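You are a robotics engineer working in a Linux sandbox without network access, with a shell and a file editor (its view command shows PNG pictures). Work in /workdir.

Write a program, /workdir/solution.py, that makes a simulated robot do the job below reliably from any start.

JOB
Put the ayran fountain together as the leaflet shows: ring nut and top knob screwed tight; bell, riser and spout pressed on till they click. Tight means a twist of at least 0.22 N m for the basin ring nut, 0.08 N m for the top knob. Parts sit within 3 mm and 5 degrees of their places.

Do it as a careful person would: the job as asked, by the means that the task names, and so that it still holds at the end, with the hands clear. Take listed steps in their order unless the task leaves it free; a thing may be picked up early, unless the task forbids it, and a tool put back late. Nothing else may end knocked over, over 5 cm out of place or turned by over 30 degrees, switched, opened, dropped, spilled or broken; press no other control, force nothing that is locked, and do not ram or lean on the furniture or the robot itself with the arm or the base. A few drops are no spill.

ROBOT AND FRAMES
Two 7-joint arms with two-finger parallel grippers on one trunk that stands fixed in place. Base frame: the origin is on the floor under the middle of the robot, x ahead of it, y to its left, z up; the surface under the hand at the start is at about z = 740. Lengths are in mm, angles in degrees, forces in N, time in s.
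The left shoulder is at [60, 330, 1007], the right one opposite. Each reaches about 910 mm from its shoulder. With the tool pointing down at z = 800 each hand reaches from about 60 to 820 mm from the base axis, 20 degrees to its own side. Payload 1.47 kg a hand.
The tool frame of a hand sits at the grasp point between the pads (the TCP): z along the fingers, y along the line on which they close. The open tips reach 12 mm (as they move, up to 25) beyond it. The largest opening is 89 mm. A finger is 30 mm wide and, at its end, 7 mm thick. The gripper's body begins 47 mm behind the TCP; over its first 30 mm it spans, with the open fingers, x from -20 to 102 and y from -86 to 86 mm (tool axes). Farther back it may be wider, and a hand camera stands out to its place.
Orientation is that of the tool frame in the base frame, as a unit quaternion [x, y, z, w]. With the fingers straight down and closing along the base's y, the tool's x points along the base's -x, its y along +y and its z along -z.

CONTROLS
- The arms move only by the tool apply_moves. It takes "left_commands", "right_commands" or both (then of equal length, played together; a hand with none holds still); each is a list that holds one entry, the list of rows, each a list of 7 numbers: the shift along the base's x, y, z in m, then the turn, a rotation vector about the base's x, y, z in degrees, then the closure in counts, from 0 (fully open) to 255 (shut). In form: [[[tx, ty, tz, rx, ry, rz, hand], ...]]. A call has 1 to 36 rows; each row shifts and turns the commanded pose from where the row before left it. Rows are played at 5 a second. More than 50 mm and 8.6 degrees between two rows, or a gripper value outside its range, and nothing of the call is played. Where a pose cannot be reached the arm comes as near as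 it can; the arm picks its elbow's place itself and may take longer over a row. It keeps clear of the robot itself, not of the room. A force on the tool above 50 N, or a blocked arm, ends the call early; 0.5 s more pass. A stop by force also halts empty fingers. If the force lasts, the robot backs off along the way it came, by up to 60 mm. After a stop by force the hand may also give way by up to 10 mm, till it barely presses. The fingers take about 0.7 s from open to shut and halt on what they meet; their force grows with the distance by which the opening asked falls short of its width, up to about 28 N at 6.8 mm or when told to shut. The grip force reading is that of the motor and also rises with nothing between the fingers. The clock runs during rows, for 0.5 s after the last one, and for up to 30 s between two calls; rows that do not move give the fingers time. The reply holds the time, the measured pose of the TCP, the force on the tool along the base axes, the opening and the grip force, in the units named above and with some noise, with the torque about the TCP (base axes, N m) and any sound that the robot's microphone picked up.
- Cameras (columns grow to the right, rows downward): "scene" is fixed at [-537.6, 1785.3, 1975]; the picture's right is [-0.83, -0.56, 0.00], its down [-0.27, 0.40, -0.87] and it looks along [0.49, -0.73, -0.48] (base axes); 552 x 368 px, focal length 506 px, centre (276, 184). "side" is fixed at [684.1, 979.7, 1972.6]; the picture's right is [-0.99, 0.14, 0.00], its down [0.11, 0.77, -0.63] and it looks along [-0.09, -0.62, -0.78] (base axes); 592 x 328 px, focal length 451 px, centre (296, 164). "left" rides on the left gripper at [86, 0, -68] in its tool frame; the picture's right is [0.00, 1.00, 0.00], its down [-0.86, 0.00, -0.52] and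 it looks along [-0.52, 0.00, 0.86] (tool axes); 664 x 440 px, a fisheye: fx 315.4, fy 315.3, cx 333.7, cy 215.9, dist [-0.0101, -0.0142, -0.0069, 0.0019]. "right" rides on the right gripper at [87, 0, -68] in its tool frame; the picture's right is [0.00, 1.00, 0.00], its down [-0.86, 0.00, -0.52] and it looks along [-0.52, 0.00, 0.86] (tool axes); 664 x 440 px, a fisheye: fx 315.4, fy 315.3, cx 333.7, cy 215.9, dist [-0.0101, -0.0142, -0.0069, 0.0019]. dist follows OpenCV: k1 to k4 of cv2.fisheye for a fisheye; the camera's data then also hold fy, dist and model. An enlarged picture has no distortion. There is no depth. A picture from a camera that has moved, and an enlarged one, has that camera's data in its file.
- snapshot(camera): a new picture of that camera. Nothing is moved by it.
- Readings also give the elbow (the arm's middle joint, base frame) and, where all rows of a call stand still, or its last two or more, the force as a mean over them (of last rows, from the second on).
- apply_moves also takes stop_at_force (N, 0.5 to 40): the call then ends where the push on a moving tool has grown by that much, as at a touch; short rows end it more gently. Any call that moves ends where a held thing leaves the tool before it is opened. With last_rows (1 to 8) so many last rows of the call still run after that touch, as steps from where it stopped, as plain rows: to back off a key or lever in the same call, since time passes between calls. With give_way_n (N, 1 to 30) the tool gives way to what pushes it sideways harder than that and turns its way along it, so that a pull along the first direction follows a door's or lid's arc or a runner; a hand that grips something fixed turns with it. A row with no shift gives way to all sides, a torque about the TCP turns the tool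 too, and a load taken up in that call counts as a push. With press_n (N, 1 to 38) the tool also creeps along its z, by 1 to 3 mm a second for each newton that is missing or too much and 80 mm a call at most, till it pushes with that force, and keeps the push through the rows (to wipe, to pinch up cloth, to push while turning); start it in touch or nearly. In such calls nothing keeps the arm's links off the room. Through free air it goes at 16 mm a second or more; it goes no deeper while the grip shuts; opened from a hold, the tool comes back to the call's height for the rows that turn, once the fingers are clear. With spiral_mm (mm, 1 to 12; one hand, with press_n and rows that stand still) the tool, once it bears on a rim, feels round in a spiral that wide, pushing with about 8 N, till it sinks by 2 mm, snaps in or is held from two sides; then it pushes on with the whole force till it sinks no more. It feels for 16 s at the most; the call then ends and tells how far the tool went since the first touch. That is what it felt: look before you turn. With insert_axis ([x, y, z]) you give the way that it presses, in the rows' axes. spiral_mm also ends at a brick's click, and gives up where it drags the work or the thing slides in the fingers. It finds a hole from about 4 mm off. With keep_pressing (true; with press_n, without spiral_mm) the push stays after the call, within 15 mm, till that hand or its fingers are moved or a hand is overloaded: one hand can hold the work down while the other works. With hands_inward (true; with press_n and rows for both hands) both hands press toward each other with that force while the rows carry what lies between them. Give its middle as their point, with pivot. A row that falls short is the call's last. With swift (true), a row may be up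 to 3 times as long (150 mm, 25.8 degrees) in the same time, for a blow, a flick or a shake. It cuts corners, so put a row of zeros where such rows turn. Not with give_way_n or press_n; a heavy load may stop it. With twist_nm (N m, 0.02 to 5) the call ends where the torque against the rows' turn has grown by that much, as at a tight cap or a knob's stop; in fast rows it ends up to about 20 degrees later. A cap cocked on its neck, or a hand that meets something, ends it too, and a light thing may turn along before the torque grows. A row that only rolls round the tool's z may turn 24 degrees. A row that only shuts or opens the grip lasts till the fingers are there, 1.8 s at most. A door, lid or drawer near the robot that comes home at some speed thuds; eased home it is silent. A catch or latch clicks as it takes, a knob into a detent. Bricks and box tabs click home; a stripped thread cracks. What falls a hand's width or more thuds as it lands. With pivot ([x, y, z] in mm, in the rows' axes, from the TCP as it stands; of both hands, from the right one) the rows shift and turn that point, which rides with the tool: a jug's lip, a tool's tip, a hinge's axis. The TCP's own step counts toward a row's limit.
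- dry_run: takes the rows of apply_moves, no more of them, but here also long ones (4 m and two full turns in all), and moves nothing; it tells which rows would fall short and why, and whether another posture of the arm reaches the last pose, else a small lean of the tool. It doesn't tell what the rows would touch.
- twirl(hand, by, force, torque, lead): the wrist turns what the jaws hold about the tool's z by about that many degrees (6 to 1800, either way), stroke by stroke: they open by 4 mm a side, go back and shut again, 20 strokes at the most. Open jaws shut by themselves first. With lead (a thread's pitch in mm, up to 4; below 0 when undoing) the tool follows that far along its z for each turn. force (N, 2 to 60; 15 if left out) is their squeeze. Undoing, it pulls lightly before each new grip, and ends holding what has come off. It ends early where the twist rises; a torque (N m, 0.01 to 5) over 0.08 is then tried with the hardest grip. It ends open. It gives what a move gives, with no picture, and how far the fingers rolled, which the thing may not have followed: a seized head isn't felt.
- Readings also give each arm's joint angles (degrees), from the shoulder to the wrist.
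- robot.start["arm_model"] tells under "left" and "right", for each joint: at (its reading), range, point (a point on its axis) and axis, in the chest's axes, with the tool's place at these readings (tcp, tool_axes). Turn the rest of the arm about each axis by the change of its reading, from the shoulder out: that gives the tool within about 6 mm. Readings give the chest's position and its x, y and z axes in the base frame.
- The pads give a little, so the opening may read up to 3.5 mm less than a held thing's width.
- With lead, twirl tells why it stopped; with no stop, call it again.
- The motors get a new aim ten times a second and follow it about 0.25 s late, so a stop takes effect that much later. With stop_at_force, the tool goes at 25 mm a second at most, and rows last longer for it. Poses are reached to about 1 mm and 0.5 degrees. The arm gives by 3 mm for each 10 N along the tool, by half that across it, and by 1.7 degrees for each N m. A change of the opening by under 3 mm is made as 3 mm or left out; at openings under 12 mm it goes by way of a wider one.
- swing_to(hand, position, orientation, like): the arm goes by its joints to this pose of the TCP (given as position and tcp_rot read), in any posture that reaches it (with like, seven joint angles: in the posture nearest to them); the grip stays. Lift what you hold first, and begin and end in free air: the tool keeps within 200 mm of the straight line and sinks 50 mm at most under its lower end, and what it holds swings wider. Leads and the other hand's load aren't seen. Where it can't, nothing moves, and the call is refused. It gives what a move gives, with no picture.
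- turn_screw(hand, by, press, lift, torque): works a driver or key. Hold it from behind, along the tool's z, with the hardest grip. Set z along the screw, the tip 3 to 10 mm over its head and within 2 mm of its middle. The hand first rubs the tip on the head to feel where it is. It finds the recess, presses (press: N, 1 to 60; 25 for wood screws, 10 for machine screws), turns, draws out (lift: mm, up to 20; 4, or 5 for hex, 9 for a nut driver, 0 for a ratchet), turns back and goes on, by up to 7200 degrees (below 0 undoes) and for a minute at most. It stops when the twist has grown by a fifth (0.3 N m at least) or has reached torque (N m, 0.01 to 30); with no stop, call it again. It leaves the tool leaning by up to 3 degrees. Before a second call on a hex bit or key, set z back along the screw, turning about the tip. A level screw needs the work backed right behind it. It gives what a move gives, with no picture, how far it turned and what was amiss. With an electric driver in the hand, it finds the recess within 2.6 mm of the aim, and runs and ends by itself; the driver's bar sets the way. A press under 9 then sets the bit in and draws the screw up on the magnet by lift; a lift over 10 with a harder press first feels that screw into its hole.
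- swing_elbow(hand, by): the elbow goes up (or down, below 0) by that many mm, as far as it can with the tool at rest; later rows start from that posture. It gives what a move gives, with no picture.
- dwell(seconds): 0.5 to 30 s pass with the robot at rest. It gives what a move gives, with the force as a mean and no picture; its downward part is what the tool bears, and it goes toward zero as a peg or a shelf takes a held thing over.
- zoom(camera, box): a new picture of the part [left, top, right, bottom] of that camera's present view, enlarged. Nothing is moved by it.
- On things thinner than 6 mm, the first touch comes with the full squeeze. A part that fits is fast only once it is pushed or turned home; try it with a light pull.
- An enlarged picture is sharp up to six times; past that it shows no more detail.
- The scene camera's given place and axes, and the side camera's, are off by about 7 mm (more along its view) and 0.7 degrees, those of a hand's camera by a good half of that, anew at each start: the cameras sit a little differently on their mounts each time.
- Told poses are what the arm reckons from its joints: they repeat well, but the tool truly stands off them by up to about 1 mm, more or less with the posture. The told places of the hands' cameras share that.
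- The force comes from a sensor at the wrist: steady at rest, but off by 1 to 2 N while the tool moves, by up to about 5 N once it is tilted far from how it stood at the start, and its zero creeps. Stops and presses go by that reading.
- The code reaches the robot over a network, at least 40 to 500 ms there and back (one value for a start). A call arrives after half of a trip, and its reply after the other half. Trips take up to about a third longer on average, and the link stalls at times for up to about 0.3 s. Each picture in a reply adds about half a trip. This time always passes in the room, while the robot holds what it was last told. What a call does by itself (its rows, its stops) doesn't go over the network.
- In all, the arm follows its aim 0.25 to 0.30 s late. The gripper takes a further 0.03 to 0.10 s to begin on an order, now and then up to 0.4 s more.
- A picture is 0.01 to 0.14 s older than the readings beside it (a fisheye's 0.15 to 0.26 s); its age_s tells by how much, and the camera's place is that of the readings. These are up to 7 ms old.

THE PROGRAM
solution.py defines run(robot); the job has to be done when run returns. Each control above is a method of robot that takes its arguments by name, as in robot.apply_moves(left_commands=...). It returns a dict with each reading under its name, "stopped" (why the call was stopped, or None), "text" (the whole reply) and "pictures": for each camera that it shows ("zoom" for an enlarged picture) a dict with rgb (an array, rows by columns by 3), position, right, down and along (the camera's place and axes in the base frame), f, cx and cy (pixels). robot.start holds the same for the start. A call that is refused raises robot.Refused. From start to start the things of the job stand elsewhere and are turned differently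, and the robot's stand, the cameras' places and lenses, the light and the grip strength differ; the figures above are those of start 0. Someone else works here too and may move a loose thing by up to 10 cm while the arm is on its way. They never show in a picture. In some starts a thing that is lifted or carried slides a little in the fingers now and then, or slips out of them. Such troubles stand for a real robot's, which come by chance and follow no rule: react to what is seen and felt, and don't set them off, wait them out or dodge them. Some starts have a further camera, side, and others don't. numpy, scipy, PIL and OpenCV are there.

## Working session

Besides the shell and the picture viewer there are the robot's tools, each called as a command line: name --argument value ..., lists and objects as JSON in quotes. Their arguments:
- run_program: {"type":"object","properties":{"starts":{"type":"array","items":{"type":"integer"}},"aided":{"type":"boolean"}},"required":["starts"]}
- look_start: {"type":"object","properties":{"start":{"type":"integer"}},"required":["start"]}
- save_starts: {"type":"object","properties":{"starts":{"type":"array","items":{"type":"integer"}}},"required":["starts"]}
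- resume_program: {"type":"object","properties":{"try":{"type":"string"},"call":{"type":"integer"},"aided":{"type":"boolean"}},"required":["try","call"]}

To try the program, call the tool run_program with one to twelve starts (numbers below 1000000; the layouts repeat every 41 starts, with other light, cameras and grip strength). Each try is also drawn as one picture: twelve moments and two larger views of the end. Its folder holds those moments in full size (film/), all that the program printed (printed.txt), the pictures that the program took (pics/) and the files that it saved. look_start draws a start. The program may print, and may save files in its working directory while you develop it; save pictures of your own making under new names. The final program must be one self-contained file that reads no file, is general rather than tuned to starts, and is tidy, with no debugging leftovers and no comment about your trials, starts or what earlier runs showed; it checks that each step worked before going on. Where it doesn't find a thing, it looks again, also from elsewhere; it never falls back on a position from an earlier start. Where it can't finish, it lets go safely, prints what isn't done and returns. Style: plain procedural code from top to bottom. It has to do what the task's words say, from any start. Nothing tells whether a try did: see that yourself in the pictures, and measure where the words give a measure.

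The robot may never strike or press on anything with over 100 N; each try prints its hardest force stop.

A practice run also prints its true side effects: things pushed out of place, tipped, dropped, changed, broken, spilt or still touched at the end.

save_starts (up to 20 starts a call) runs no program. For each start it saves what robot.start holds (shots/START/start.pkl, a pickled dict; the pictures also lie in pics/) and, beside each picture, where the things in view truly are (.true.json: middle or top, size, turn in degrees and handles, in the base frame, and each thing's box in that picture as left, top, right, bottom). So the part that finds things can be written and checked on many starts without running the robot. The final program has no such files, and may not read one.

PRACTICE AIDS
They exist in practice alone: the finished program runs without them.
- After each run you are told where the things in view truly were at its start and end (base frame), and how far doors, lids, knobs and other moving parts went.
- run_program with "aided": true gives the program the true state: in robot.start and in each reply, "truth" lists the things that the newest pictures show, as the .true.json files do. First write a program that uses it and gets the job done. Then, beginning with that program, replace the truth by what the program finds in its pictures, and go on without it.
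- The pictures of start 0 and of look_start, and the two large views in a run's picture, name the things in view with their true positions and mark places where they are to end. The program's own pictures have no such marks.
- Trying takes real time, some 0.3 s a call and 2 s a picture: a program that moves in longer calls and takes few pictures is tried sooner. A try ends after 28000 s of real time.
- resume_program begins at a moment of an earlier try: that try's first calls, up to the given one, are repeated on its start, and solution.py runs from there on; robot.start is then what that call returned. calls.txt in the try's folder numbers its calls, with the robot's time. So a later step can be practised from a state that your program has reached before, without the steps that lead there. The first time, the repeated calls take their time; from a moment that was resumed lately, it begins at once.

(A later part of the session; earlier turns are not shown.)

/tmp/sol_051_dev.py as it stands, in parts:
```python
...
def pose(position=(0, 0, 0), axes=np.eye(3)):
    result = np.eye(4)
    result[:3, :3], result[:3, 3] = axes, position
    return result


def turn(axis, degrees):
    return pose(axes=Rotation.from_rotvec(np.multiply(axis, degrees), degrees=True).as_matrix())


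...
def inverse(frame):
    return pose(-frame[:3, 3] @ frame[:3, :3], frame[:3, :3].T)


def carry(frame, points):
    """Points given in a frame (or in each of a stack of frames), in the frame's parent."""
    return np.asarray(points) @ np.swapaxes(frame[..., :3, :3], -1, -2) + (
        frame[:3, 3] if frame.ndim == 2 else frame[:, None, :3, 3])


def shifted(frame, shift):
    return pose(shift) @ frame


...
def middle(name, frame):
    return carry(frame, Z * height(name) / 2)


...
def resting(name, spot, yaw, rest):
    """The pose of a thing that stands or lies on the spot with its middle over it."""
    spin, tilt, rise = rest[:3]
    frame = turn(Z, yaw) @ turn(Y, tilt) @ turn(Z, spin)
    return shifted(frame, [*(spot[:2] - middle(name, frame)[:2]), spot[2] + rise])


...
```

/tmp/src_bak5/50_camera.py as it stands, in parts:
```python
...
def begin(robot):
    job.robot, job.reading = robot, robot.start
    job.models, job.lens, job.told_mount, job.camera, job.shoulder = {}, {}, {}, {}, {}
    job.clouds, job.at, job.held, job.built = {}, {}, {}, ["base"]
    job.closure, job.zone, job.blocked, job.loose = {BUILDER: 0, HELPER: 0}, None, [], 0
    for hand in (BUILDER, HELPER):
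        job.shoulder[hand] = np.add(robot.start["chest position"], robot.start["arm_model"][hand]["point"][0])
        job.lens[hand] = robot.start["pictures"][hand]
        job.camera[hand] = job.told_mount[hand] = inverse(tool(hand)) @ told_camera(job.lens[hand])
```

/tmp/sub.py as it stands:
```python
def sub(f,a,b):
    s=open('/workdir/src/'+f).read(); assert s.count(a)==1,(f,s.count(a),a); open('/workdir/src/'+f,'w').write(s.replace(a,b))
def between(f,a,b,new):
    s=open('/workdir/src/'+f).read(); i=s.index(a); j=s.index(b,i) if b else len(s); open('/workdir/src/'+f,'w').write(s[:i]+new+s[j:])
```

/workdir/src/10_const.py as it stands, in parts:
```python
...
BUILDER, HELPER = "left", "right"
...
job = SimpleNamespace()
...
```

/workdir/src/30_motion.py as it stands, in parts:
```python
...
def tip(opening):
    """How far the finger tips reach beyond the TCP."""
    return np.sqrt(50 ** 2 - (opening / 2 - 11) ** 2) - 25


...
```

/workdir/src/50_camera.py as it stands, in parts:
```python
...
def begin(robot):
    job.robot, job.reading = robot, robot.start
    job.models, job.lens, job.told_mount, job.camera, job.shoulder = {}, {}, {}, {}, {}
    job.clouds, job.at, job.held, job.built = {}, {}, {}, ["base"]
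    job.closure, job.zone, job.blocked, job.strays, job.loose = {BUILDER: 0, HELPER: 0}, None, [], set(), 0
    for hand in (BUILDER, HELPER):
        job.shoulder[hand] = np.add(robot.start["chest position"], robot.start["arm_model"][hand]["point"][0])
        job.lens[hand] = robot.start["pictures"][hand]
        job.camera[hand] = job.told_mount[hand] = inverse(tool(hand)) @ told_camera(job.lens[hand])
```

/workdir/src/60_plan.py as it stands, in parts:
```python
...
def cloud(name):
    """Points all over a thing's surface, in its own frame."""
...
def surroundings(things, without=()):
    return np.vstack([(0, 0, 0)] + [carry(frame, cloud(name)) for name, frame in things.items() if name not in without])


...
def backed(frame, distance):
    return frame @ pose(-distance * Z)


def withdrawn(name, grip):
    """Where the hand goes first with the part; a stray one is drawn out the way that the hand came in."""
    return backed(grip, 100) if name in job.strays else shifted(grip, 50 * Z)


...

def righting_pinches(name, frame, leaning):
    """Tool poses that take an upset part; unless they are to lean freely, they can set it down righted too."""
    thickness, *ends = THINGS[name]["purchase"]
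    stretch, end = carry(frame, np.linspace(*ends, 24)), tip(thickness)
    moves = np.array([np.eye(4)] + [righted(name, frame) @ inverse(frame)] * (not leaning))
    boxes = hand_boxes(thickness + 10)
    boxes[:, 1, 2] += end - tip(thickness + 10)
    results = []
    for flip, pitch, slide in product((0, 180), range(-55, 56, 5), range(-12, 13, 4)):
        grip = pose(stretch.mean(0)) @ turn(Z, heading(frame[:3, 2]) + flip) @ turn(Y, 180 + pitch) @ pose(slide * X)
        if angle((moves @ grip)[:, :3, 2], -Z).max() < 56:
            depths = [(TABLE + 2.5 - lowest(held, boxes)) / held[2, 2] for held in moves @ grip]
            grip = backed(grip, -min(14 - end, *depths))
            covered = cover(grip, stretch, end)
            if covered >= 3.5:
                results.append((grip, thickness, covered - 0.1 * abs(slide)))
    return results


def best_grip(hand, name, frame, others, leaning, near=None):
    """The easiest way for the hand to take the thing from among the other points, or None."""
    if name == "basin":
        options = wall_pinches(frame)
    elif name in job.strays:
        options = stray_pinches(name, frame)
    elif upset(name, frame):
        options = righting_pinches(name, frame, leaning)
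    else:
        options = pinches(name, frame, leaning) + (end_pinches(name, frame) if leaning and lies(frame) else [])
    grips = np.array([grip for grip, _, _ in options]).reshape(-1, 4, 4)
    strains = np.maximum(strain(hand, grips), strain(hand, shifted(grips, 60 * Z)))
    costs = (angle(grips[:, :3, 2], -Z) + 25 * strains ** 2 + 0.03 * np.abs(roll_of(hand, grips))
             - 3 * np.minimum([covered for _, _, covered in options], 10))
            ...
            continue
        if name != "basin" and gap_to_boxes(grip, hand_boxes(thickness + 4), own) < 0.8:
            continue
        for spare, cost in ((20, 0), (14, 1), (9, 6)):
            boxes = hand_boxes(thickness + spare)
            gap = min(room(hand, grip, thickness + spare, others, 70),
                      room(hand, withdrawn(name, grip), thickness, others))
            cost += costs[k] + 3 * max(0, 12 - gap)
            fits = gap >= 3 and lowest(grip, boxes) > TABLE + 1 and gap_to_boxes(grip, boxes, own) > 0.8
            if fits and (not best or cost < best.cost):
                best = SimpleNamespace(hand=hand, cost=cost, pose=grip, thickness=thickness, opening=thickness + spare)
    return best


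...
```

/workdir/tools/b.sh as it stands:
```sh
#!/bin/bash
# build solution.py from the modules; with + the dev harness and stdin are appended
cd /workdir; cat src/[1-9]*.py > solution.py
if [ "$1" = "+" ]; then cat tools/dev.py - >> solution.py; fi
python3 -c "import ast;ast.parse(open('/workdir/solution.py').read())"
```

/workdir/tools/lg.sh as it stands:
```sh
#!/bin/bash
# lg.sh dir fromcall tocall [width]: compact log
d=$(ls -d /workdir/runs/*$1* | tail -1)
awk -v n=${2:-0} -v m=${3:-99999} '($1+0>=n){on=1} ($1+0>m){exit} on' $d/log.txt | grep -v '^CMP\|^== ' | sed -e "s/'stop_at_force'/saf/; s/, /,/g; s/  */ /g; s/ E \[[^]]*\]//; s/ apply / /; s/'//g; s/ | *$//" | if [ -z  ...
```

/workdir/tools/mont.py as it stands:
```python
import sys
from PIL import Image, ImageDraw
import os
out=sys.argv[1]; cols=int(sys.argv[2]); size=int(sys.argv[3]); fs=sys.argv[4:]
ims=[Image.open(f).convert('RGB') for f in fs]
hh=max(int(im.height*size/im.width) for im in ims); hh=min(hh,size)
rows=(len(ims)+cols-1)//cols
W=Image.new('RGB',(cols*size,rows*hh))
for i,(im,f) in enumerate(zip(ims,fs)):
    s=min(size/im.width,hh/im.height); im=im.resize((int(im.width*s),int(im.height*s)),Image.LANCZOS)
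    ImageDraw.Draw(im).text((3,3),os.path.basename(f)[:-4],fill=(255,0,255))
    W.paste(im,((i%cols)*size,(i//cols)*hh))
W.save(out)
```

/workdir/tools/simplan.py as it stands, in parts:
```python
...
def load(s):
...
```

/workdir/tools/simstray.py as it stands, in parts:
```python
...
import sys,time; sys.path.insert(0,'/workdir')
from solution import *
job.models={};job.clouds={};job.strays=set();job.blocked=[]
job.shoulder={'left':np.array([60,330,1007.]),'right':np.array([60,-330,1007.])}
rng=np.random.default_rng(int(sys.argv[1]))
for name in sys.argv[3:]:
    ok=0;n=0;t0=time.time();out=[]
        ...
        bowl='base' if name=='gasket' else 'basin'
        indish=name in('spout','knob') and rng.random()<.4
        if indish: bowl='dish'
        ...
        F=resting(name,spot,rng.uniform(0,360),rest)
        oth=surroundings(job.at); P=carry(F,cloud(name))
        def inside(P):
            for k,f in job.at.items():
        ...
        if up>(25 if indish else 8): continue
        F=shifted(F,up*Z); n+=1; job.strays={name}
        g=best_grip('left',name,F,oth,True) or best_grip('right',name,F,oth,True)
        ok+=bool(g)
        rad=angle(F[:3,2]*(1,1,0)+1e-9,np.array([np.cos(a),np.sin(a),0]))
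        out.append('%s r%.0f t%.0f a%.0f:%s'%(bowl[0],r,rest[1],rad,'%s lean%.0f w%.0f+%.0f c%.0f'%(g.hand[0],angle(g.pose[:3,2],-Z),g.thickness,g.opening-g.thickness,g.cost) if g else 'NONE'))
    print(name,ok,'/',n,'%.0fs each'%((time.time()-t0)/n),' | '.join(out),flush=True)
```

```bash
cd /workdir; sed -i 's/ | \*\$\/\/"/ | *$\/\/; s\/ *|* *head pan,tilt: [^]]*\\] *\\\/* *\/ \/"/' tools/lg.sh; grep -n "^!!" runs/053_start113/log.txt | cut -c1-120; n=$(grep -B1 "^!!" runs/053_start113/log.txt | head -1 | cut -d' ' -f1); tools/lg.sh 053_start113 $((n-3)) 999 150 | grep -v "FIT scan.* 0\.[0-4]" | grep -v "FIT scan \[\(dish\|bell\|riser\|spout\|knob\|stand\|leaflet\|impeller\|basin\)" | head -90
```

```text
255:!! set_on Trouble the ring nut slipped out of the fingers
474:!! pick Trouble the ring nut is not as it was
701:!! pick Trouble the left arm did not get there (None)
705:!! free_hands Trouble the left arm did not get there (None)
913:!! pick Trouble the left arm did not get there (None)
917:!! free_hands Trouble the left arm did not get there (None)
1148:!! pick Trouble the ring nut is not as it was
1359:!! pick Trouble the ring nut is not as it was
140 t312 l 1 [365.7,142.9,767.5] F [0.0,0.2,-0.6] T [-0.03,0.0,0.01] w 42.8 g 27.9
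141 t313 l 3 [365.7,142.9,767.5] F [-0.1,0.2,-0.4] T [-0.03,-0.01,0.01] w 42.8 g 27.6
142 t315 l 6 [366.1,142.1,811.9] F [0.0,0.1,-0.5] T [-0.01,0.0,0.0] w 42.8 g 27.9
>> set_on ring nut call 142
143 t318 l 21 [501.6,107.7,939.8] F [-0.2,0.2,-0.4] T [-0.02,-0.04,0.0] w 0.0 g 22.6 | heard: thud / stopped in row 12 (left hand): the held thing lef
!! set_on Trouble the ring nut slipped out of the fingers
>> free_hands call 143
144 t321 l 8 [501.8,107.6,1070.2] F [0.1,0.3,-0.4] T [-0.04,0.01,0.0] w 0.0 g 22.8
145 t324 swing l {to: [300.0,390.0,1080.0]} [300.8,389.5,1080.6] F [-0.1,0.2,-0.7] T [-0.03,-0.01,0.01] w 0.0 g 22.3
146 t326 l 1 [300.6,390.3,1079.7] F [-0.1,0.1,-0.5] T [-0.01,-0.02,0.01] w 88.7 g 0.0
147 t327 r 1 [299.9,-390.2,1079.9] F [0.3,0.5,0.1] T [-0.08,0.06,0.0] w 88.7 g 0.0
>> survey call 147
148 t330 swing r {to: [580.0,-330.0,1080.0]} [580.1,-330.5,1079.7] F [0.1,0.5,-0.2] T [-0.08,0.03,-0.01] w 88.7 g 0.0
149 t336 r 23 [572.9,-144.1,1069.7] F [0.0,0.7,-0.3] T [-0.08,0.03,0.01] w 88.7 g 0.1
162 t379 r 12 [574.6,-394.5,1069.8] F [-0.3,0.9,-0.3] T [-0.11,-0.02,0.01] w 88.7 g 0.0
165 t384 swing r {to: [300.0,-390.0,1080.0]} [299.6,-390.0,1080.4] F [0.3,0.7,-0.4] T [-0.09,0.06,0.0] w 88.7 g 0.1
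166 t387 swing l {to: [580.0,330.0,1080.0]} [580.1,330.0,1080.2] F [-0.1,0.5,-0.4] T [-0.08,-0.01,-0.01] w 88.7 g 0.0
167 t392 l 23 [568.7,145.6,1075.2] F [0.1,0.1,-0.7] T [-0.06,0.02,-0.01] w 88.7 g 0.1
172 t402 l 12 [570.0,395.5,1075.3] F [0.0,0.0,-0.5] T [-0.04,-0.01,0.0] w 88.7 g 0.2
174 FIT scan [ring nut] 0.57 at [456.1 699.2 760.8] moved [-1. 2.9 -0. ] [ -0. 0. -13.2]
174 FIT scan [ring nut] 0.52 at [471.9 701.6 760.8] moved [ 1.4 -3.2 -0. ] [ -0. 0. -20.6]
176 t411 l 10 [438.4,265.1,1075.3] F [0.1,0.2,-0.7] T [-0.07,0.01,-0.01] w 88.7 g 0.0
178 FIT scan [ring nut] 0.60 at [363.1 690.4 760.8] moved [ 0.8 -3.9 0. ] [ -0. 0. -22.5]
178 FIT scan [ring nut] 0.68 at [374.7 712.9 760.8] moved [-0.9 10.1 -0. ] [ 0. -0. -27.5]
179 t418 swing l {to: [580.0,330.0,1080.0]} [579.9,330.1,1079.9] F [-0.2,0.0,-0.4] T [0.0,-0.03,-0.01] w 88.7 g 0.0
180 t424 l 25 [639.7,285.3,1075.8] F [0.0,0.4,-0.6] T [-0.1,0.01,0.0] w 88.7 g 0.1
183 FIT scan [ring nut] 0.63 at [829. 656.9 760.7] moved [ 1.1 2. -0.1] [-0. -0. -0.3]
184 t432 swing l {to: [300.0,390.0,1080.0]} [299.3,390.3,1079.7] F [-0.1,0.1,-0.6] T [-0.01,0.0,-0.01] w 88.7 g 0.1
185 t435 swing r {to: [580.0,-330.0,1080.0]} [579.6,-330.9,1079.8] F [0.4,0.9,-0.2] T [-0.14,0.07,0.0] w 88.7 g 0.1
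186 t442 r 25 [443.9,-264.0,1069.4] F [0.1,0.8,-0.2] T [-0.11,0.03,0.01] w 88.7 g 0.2
190 t449 swing r {to: [580.0,-330.0,1080.0]} [580.4,-329.8,1079.7] F [0.4,0.8,-0.4] T [-0.13,0.07,0.0] w 88.7 g 0.1
191 t455 r 25 [642.6,-284.5,1069.5] F [0.1,0.6,-0.2] T [-0.08,0.01,0.01] w 88.7 g 0.1
>> lay_out call 195
>> relocate left ring nut False call 195
>> pick left ring nut False call 195
196 t464 swing r {to: [300.0,-390.0,1080.0]} [300.0,-389.9,1079.9] F [0.7,0.4,-0.1] T [-0.05,0.12,0.01] w 88.7 g 0.0
197 t465 l 1 [299.8,390.3,1079.8] F [-0.1,0.1,-0.7] T [-0.02,-0.02,-0.01] w 62.1 g 0.0
198 t467 swing l {to: [580.0,330.0,1080.0]} [580.3,329.9,1080.2] F [-0.2,0.1,-0.4] T [-0.04,-0.04,-0.01] w 62.1 g 0.1
199 t476 l 36 [342.6,708.9,835.2] F [0.1,0.4,-0.7] T [-0.05,0.0,-0.03] w 62.1 g 0.1
200 t477 l 2 [342.6,708.7,835.1] F [-0.1,0.2,-0.6] T [-0.04,-0.03,-0.02] w 62.1 g 0.1
201 FIT look_closely [ring nut] 0.13 at [391.2 713.6 760.3] moved [16.5 0.7 -0.5] [ 0. -0. 4.9]
202 t480 l 1 [342.6,708.7,835.1] F [0.0,0.2,-0.8] T [-0.03,-0.03,-0.02] w 62.1 g 0.0
203 t487 l 28 [378.2,743.5,829.9] F [-0.1,0.2,-0.7] T [-0.08,-0.03,0.0] w 62.1 g 0.0
204 FIT look_closely [ring nut] 0.11 at [370.4 699.6 760.7] moved [-15.6 -10.8 -0.1] [ -0. -0. -10.4]
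!! pick Trouble the ring nut is not as it was
>> free_hands call 204
205 t493 l 12 [378.7,743.8,1070.2] F [-0.2,0.4,-0.8] T [-0.1,-0.04,-0.01] w 62.1 g 0.0
206 t495 swing l {to: [300.0,390.0,1080.0]} [299.7,389.1,1079.9] F [-0.2,-0.1,-0.4] T [0.0,-0.04,-0.02] w 62.1 g 0.0
207 t496 l 1 [299.5,390.2,1080.2] F [0.0,0.0,-0.8] T [-0.01,-0.01,-0.01] w 88.7 g 0.0
208 t497 r 1 [300.1,-389.8,1079.6] F [0.6,0.4,-0.3] T [-0.06,0.09,-0.01] w 88.7 g 0.1
>> survey call 208
209 t499 swing r {to: [580.0,-330.0,1080.0]} [580.1,-329.2,1080.3] F [0.5,0.1,-0.1] T [-0.02,0.07,0.0] w 88.7 g 0.1
210 t505 r 23 [573.6,-145.5,1068.4] F [0.1,0.4,-0.5] T [-0.03,0.03,0.01] w 88.7 g 0.1
224 t547 r 12 [573.6,-394.7,1069.0] F [0.1,0.4,0.0] T [-0.06,0.04,0.02] w 88.7 g 0.2
227 t553 swing r {to: [300.0,-390.0,1080.0]} [300.3,-390.2,1079.8] F [0.0,0.8,-0.2] T [-0.11,-0.01,0.0] w 88.7 g 0.1
228 t556 swing l {to: [580.0,330.0,1080.0]} [579.6,330.8,1080.1] F [-0.2,0.1,-0.8] T [-0.03,-0.03,-0.02] w 88.7 g 0.1
229 t562 l 23 [570.4,145.0,1075.2] F [-0.5,0.3,-0.9] T [-0.11,-0.06,0.0] w 88.7 g 0.0
233 t570 l 12 [568.3,395.3,1075.7] F [-0.2,0.3,-0.7] T [-0.1,-0.04,-0.01] w 88.7 g 0.1
235 FIT scan [ring nut] 0.54 at [455.4 697.6 760.8] moved [-1.1 3.1 -0. ] [ -0. 0. -13.4]
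235 FIT scan [ring nut] 0.50 at [471.2 699.9 760.8] moved [ 1.3 -3.2 -0. ] [ -0. 0. -20.8]
238 t580 l 10 [439.8,265.7,1074.9] F [-0.1,0.3,-0.9] T [-0.1,-0.02,-0.01] w 88.7 g 0.1
241 t587 swing l {to: [580.0,330.0,1080.0]} [580.5,330.1,1080.0] F [-0.3,0.3,-0.8] T [-0.06,-0.05,-0.02] w 88.7 g 0.1
242 t593 l 25 [638.4,284.9,1075.5] F [-0.1,0.3,-0.8] T [-0.1,-0.03,-0.01] w 88.7 g 0.1
245 FIT scan [ring nut] 0.58 at [827.6 654.9 760.8] moved [ 2.5 4.8 -0. ] [-0. -0. -0.3]
245 FIT scan [ring nut] 0.62 at [812.9 661. 760.7] moved [ 2.2 4.1 -0.1] [-0. -0. 6.9]
246 t602 swing l {to: [300.0,390.0,1080.0]} [300.0,390.0,1079.7] F [-0.2,0.0,-0.5] T [-0.02,-0.05,-0.01] w 88.7 g 0.1
247 t604 swing r {to: [580.0,-330.0,1080.0]} [580.4,-329.8,1079.6] F [0.3,0.5,-0.2] T [-0.07,0.04,0.0] w 88.7 g 0.1
248 t610 r 25 [443.0,-264.8,1069.7] F [0.4,0.2,-0.1] T [-0.02,0.07,0.04] w 88.7 g 0.0
252 t618 swing r {to: [580.0,-330.0,1080.0]} [579.8,-329.9,1080.3] F [0.5,0.4,0.4] T [-0.05,0.06,0.01] w 88.7 g 0.1
253 t624 r 25 [644.0,-284.9,1069.1] F [0.3,0.5,0.2] T [-0.07,0.04,0.03] w 88.7 g 0.1
>> lay_out call 257
>> relocate left ring nut True call 257
>> pick left ring nut True call 257
258 t632 swing r {to: [300.0,-390.0,1080.0]} [299.7,-390.4,1079.6] F [0.6,0.6,-0.3] T [-0.08,0.09,0.01] w 88.7 g 0.1
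259 t634 l 1 [300.1,390.0,1079.7] F [-0.1,0.4,-0.8] T [-0.08,-0.02,-0.02] w 62.1 g 0.1
260 t636 swing l {to: [580.0,330.0,1080.0]} [580.1,329.7,1080.4] F [-0.1,0.2,-0.6] T [-0.05,-0.03,-0.02] w 62.1 g 0.0
261 t644 l 36 [758.2,683.0,813.2] F [0.5,0.8,-1.8] T [-0.16,-0.09,-0.14] w 62.1 g 0.0
262 t646 l 3 [758.2,683.8,802.3] F [0.4,0.8,-1.5] T [-0.14,-0.08,-0.14] w 62.1 g 0.0
263 FIT look_closely [ring nut] 0.10 at [808.3 669.4 760.7] moved [-4.6 8.4 -0.1] [-0. -0. 5.5]
264 t649 l 1 [758.2,683.8,802.3] F [0.7,0.8,-1.6] T [-0.15,-0.06,-0.15] w 62.1 g 0.0
265 t657 l 36 [779.9,636.2,859.8] F [0.5,1.2,-1.1] T [-0.06,-0.02,-0.12] w 62.1 g 0.0
266 t662 l 36 [781.9,632.3,860.3] F [0.0,0.8,-1.6] T [0.0,-0.13,-0.08] w 62.1 g 0.1 | left hand out of reach,approached as far as the arm can: row 17 
267 t663 l 20 [782.3,631.2,859.2] F [0.5,0.5,-1.0] T [0.01,-0.01,-0.05] w 62.1 g 0.1 | left hand out of reach,approached as far as the arm can: row 1 
!! pick Trouble the left arm did not get there (None)
>> free_hands call 267
268 t666 l 36 [764.2,624.9,882.8] F [0.5,0.5,-1.1] T [0.0,-0.02,-0.06] w 62.1 g 0.1 | left hand out of reach,approached as far as the arm can: row 12 
269 t669 l 10 [768.3,625.3,923.5] F [0.2,0.5,-1.0] T [0.0,-0.04,-0.08] w 62.1 g 0.1
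!! free_hands Trouble the left arm did not get there (None)
>> free_hands call 269
270 t677 l 36 [768.3,626.4,983.8] F [0.2,-0.1,-1.4] T [0.07,-0.09,-0.01] w 62.1 g 0.0
```

```bash
cd /workdir/runs/053_start113; ls pics | awk -F_ '$1>=166 && $1<=184' | grep png | tr '\n' ' '; grep -n "^1[5-9][0-9] FIT scan \['ring nut'\]" log.txt | awk '{print $1,$6,$8,$9,$10}' | tr -d '[' | awk -F'[: ]' '{k=$2; if($3>m[k]){m[k]=$3; s[k]=$0}} END{for(k in s) print s[k]}' | sort -t: -k2 -n
```

```text
169_zoom.png 184_zoom.png 308:157 0.21  659.6 -231.2
316:158 0.27  322.8 -199.2
362:170 0.45 792.8 670.9 760.8]
368:171 0.18 481.7 110.6 760.8]
372:174 0.57 456.1 699.2 760.8]
380:175 0.23 467.8 119.6 760.8]
390:178 0.68 374.7 712.9 760.8]
399:182 0.47 491.7 702.2 760.8]
405:183 0.63 829. 656.9 760.7]
425:189 0.20 672.6 -0.9 760.8]
```

```bash
cd /workdir/runs/053_start113; ls pics | head -5; ls pics | wc -l; ls o_17[0-9]_* o_18[0-3]_* | tr '\n' ' '; python3 - <<'E'
import pickle,glob,cv2
for n in (171,175,174,178,183):
    f=sorted(glob.glob('v_%03d_*.pkl'%n)); ds=[pickle.load(open(p,'rb')) for p in f]; k=max(range(len(f)),key=lambda i:ds[i]['score']); print(f[k],ds[k]['score'])
    import shutil; shutil.copy(f[k].replace('v_','o_').replace('.pkl','.jpg'),'/tmp/x%d.jpg'%n)
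E
python3 /workdir/tools/mont.py /tmp/m.png 3 440 pics/169_zoom.png /tmp/x171.jpg /tmp/x175.jpg /tmp/x174.jpg /tmp/x178.jpg /tmp/x183.jpg
```

```text
000_left.json
000_left.png
000_right.json
000_right.png
000_scene.json
424
o_170_187.jpg o_170_188.jpg o_170_189.jpg o_170_190.jpg o_170_191.jpg o_170_192.jpg o_170_193.jpg o_171_194.jpg o_171_195.jpg o_171_196.jpg o_171_197.jpg o_171_198.jpg o_171_199.jpg o_171_200.jpg o_174_201.jpg o_174_202.jpg o_174_203.jpg o_174_204.jpg o_174_205.jpg o_174_206.jpg o_174_207.jpg o_175_208.jpg o_175_209.jpg o_175_210.jpg o_175_211.jpg o_175_212.jpg o_175_213.jpg o_175_214.jpg o_178_215.jpg o_178_216.jpg o_178_217.jpg o_178_218.jpg o_178_219.jpg o_178_220.jpg o_178_221.jpg o_182_222.jpg o_182_223.jpg o_182_224.jpg o_182_225.jpg o_182_226.jpg o_182_227.jpg o_182_228.jpg o_183_229.jpg o_183_230.jpg o_183_231.jpg o_183_232.jpg o_183_233.jpg o_183_234.jpg o_183_235.jpg v_171_199.pkl 0.1821116
v_175_210.pkl 0.22678894155165727
v_174_202.pkl 0.5717962
v_178_219.pkl 0.6782864
v_183_232.pkl 0.6274436
```

View /tmp/m.png

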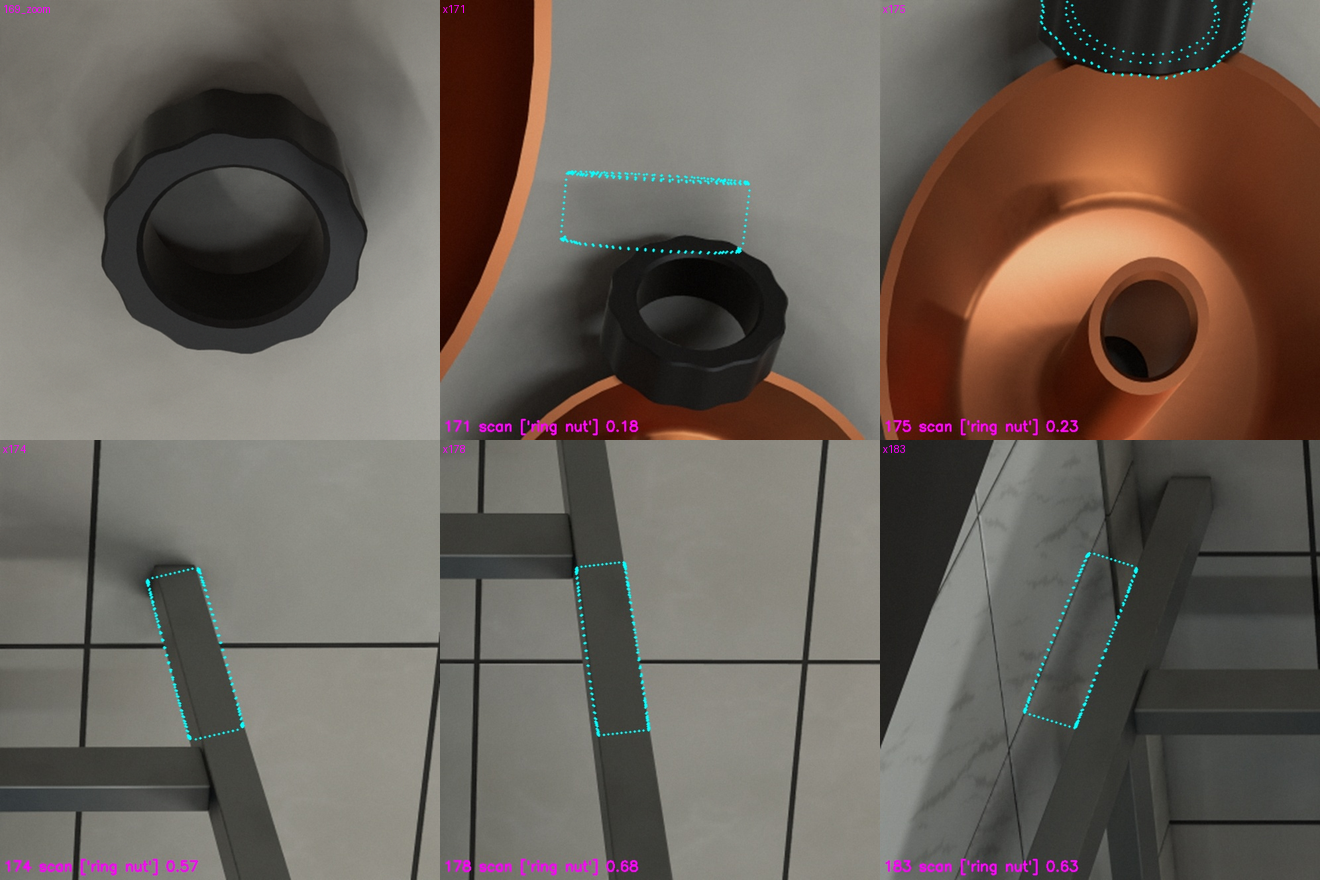

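```bash
cd /workdir; cp -r src /tmp/src_053
cat > /tmp/e.py <<'E'
exec(open('/tmp/sub.py').read())
sub('60_plan.py','''    """Where the hand goes first with the part; a stray one is drawn out the way that the hand came in."""
    return backed(grip, 100) if name in job.strays else shifted(grip, 50 * Z)''','''    """Where the hand goes first with the part; a stray or cramped one is drawn out the way that the hand came in."""
    return backed(grip, 100) if name in job.strays | job.cramped else shifted(grip, 50 * Z)''')
sub('60_plan.py','''def righting_pinches(name, frame, leaning):''','''def rough_pinches(name, frame):
    """Tool poses that get the pads' corners on a cramped part anyhow; it may turn as they shut."""
    points, results = carry(frame, cloud(name)), []
    foot = points[:, 2].min()
    for yaw, pitch, slide, rise in product(range(0, 360, 10), range(-54, 55, 6), range(-30, 31, 3), (1.5, 5, 9, 14)):
        grip = pose(middle(name, frame)) @ turn(Z, yaw) @ turn(Y, 180 + pitch) @ pose(slide * X)
        tips = backed(grip, (grip[2, 3] - 15 * abs(grip[2, 0]) - foot - rise) / grip[2, 2])
        local = carry(inverse(tips), points)
        depth = np.minimum(14.5 - np.abs(local[:, 0]), -local[:, 2])
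        local, depth = local[depth > 0], depth[depth > 0]
        if len(local) > 9 and np.ptp(local[:, 1]) < 68:
            low, high = local[:, 1].min(), local[:, 1].max()
            a, b = (np.argmax(depth * (np.abs(local[:, 1] - side) < 1)) for side in (low, high))
            bite = min(depth[a], depth[b]) - 0.15 * np.linalg.norm((local[a] - local[b])[::2])
            if bite > 0.5:
                results.append((tips @ pose((0, (low + high) / 2, -tip(high - low))), high - low, 2 * bite))
    return results


def righting_pinches(name, frame, leaning):''')
sub('60_plan.py','''    elif name in job.strays:
        options = stray''','''    elif name in job.cramped:
        options = rough_pinches(name, frame)
    elif name in job.strays:
        options = stray''')
sub('60_plan.py','fits = gap >= 3 and','fits = gap >= 3 - (name in job.cramped) and')
sub('50_camera.py','''    job.closure, job.zone, job.blocked, job.strays, job.loose = {BUILDER: 0, HELPER: 0}, None, [], set(), 0
''','''    job.closure, job.zone, job.blocked, job.loose = {BUILDER: 0, HELPER: 0}, None, [], 0
    job.strays, job.cramped = set(), set()
''')
E
python3 /tmp/e.py; tools/b.sh
python3 - <<'E'
s=open('/workdir/tools/simstray.py').read()
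s=s.replace("job.strays=set();","job.strays=set();job.cramped=set();")
s=s.replace("for name in sys.argv[3:]:","WHERE=sys.argv[3]\nfor name in sys.argv[4:]:")
s=s.replace("indish=name in('spout','knob') and rng.random()<.4","indish=WHERE=='dish'")
s=s.replace("""        oth=surroundings(job.at); P=carry(F,cloud(name))
""","""        if WHERE=='foot':
            a=rng.uniform(0.5*np.pi,1.5*np.pi); bowl='foot'
            F=resting(name,base[:3,3]+(200*np.cos(a),200*np.sin(a),0),rng.uniform(0,360),rest)
            while np.linalg.norm((carry(F,cloud(name))-base[:3,3])[:,:2],axis=1).min()>86: F=shifted(F,-0.5*np.array([np.cos(a),np.sin(a),0]))
            r=np.linalg.norm((middle(name,F)-base[:3,3])[:2])
        oth=surroundings(job.at); P=carry(F,cloud(name))
""")
s=s.replace("""n+=1; job.strays={name}
        g=best_grip('left',name,F,oth,True) or best_grip('right',name,F,oth,True)
""","""n+=1; job.strays={name} if WHERE!='foot' else set(); job.cramped=set()
        g=best_grip('left',name,F,oth,True) or best_grip('right',name,F,oth,True)
        if not g:
            job.cramped={name}; opts=rough_pinches(name,F); S.rough_pinches=lambda *a:opts
            g=best_grip('left',name,F,oth,True) or best_grip('right',name,F,oth,True)
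            if g: g.hand='*%.1f'%([c for p,_,c in opts if p is g.pose][0]/2)+g.hand[0]
""").replace("g.hand[0],angle","g.hand[:5],angle").replace("from solution import *","from solution import *\nimport solution as S")
open('/workdir/tools/simstray.py','w').write(s)
E
export OMP_NUM_THREADS=1 OPENBLAS_NUM_THREADS=1; (timeout 560 python3 tools/simstray.py 1 8 foot knob spout impeller riser > /tmp/a.txt 2>&1 & (timeout 280 python3 tools/simstray.py 1 8 basin knob; timeout 280 python3 tools/simstray.py 1 8 dish knob) > /tmp/b.txt 2>&1; wait; cat /tmp/a.txt /tmp/b.txt)
```

```text
knob 8 / 8 9s each f r96 t0 a90:*5.1l lean24 w21+20 c9 | f r97 t0 a90:*5.8l lean24 w21+20 c12 | f r103 t90 a34:*0.8l lean30 w24+14 c63 | f r96 t0 a90:*4.0l lean24 w21+20 c20 | f r97 t90 a93:*0.6l lean18 w18+20 c23 | f r100 t90 a166:left lean22 w23+20 c50 | f r100 t90 a163:left lean20 w23+20 c14 | f r98 t125 a80:*2.1l lean18 w25+20 c24
spout 8 / 8 3s each f r128 t90 a101:left lean43 w28+14 c44 | f r118 t135 a61:*5.6l lean24 w11+14 c4 | f r113 t90 a142:left lean30 w28+20 c7 | f r116 t135 a59:*4.5l lean30 w16+20 c10 | f r123 t90 a119:left lean22 w28+20 c24 | f r131 t0 a90:left lean20 w28+20 c4 | f r99 t0 a90:*0.9l lean24 w53+20 c20 | f r114 t0 a90:left lean30 w28+14 c23
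impeller 8 / 8 7s each f r101 t90 a37:*4.5l lean24 w17+14 c13 | f r103 t90 a55:*5.1l lean24 w10+20 c-4 | f r100 t90 a101:*3.1l lean24 w11+20 c23 | f r101 t123 a123:*2.3l lean24 w27+20 c33 | f r103 t180 a90:right lean25 w29+20 c21 | f r103 t0 a90:*2.9l lean24 w17+20 c12 | f r104 t0 a90:*1.0l lean24 w16+14 c59 | f r103 t180 a90:*7.2l lean24 w3+20 c-4
riser 8 / 8 1s each f r132 t96 a172:left lean27 w16+20 c9 | f r124 t96 a142:left lean21 w4+20 c42 | f r112 t96 a125:left lean31 w4+20 c29 | f r122 t96 a140:left lean50 w4+20 c49 | f r128 t96 a30:left lean20 w16+20 c-9 | f r116 t96 a130:right lean31 w4+20 c24 | f r130 t96 a25:left lean14 w16+20 c7 | f r99 t96 a109:right lean31 w4+14 c26
knob 7 / 8 13s each b r65 t0 a90:left lean20 w23+14 c36 | b r41 t0 a90:*6.8l lean24 w21+14 c30 | b r48 t0 a90:*6.1l lean30 w21+14 c50 | b r60 t90 a7:*5.2l lean30 w21+20 c30 | b r59 t0 a90:*7.8l lean18 w21+20 c25 | b r41 t125 a142:NONE | b r55 t90 a147:*4.9l lean24 w26+14 c20 | b r60 t0 a90:*8.3l lean18 w21+14 c24
knob 8 / 8 5s each d r37 t0 a90:*6.5l lean0 w21+20 c-7 | d r27 t0 a90:*5.8l lean6 w21+14 c8 | d r34 t90 a7:left lean40 w23+14 c44 | d r34 t0 a90:left lean20 w23+14 c57 | d r31 t90 a147:*1.0l lean0 w25+20 c10 | d r34 t0 a90:left lean20 w23+9 c42 | d r35 t0 a90:left lean0 w23+20 c20 | d r36 t0 a90:*6.3l lean0 w21+20 c-4
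```

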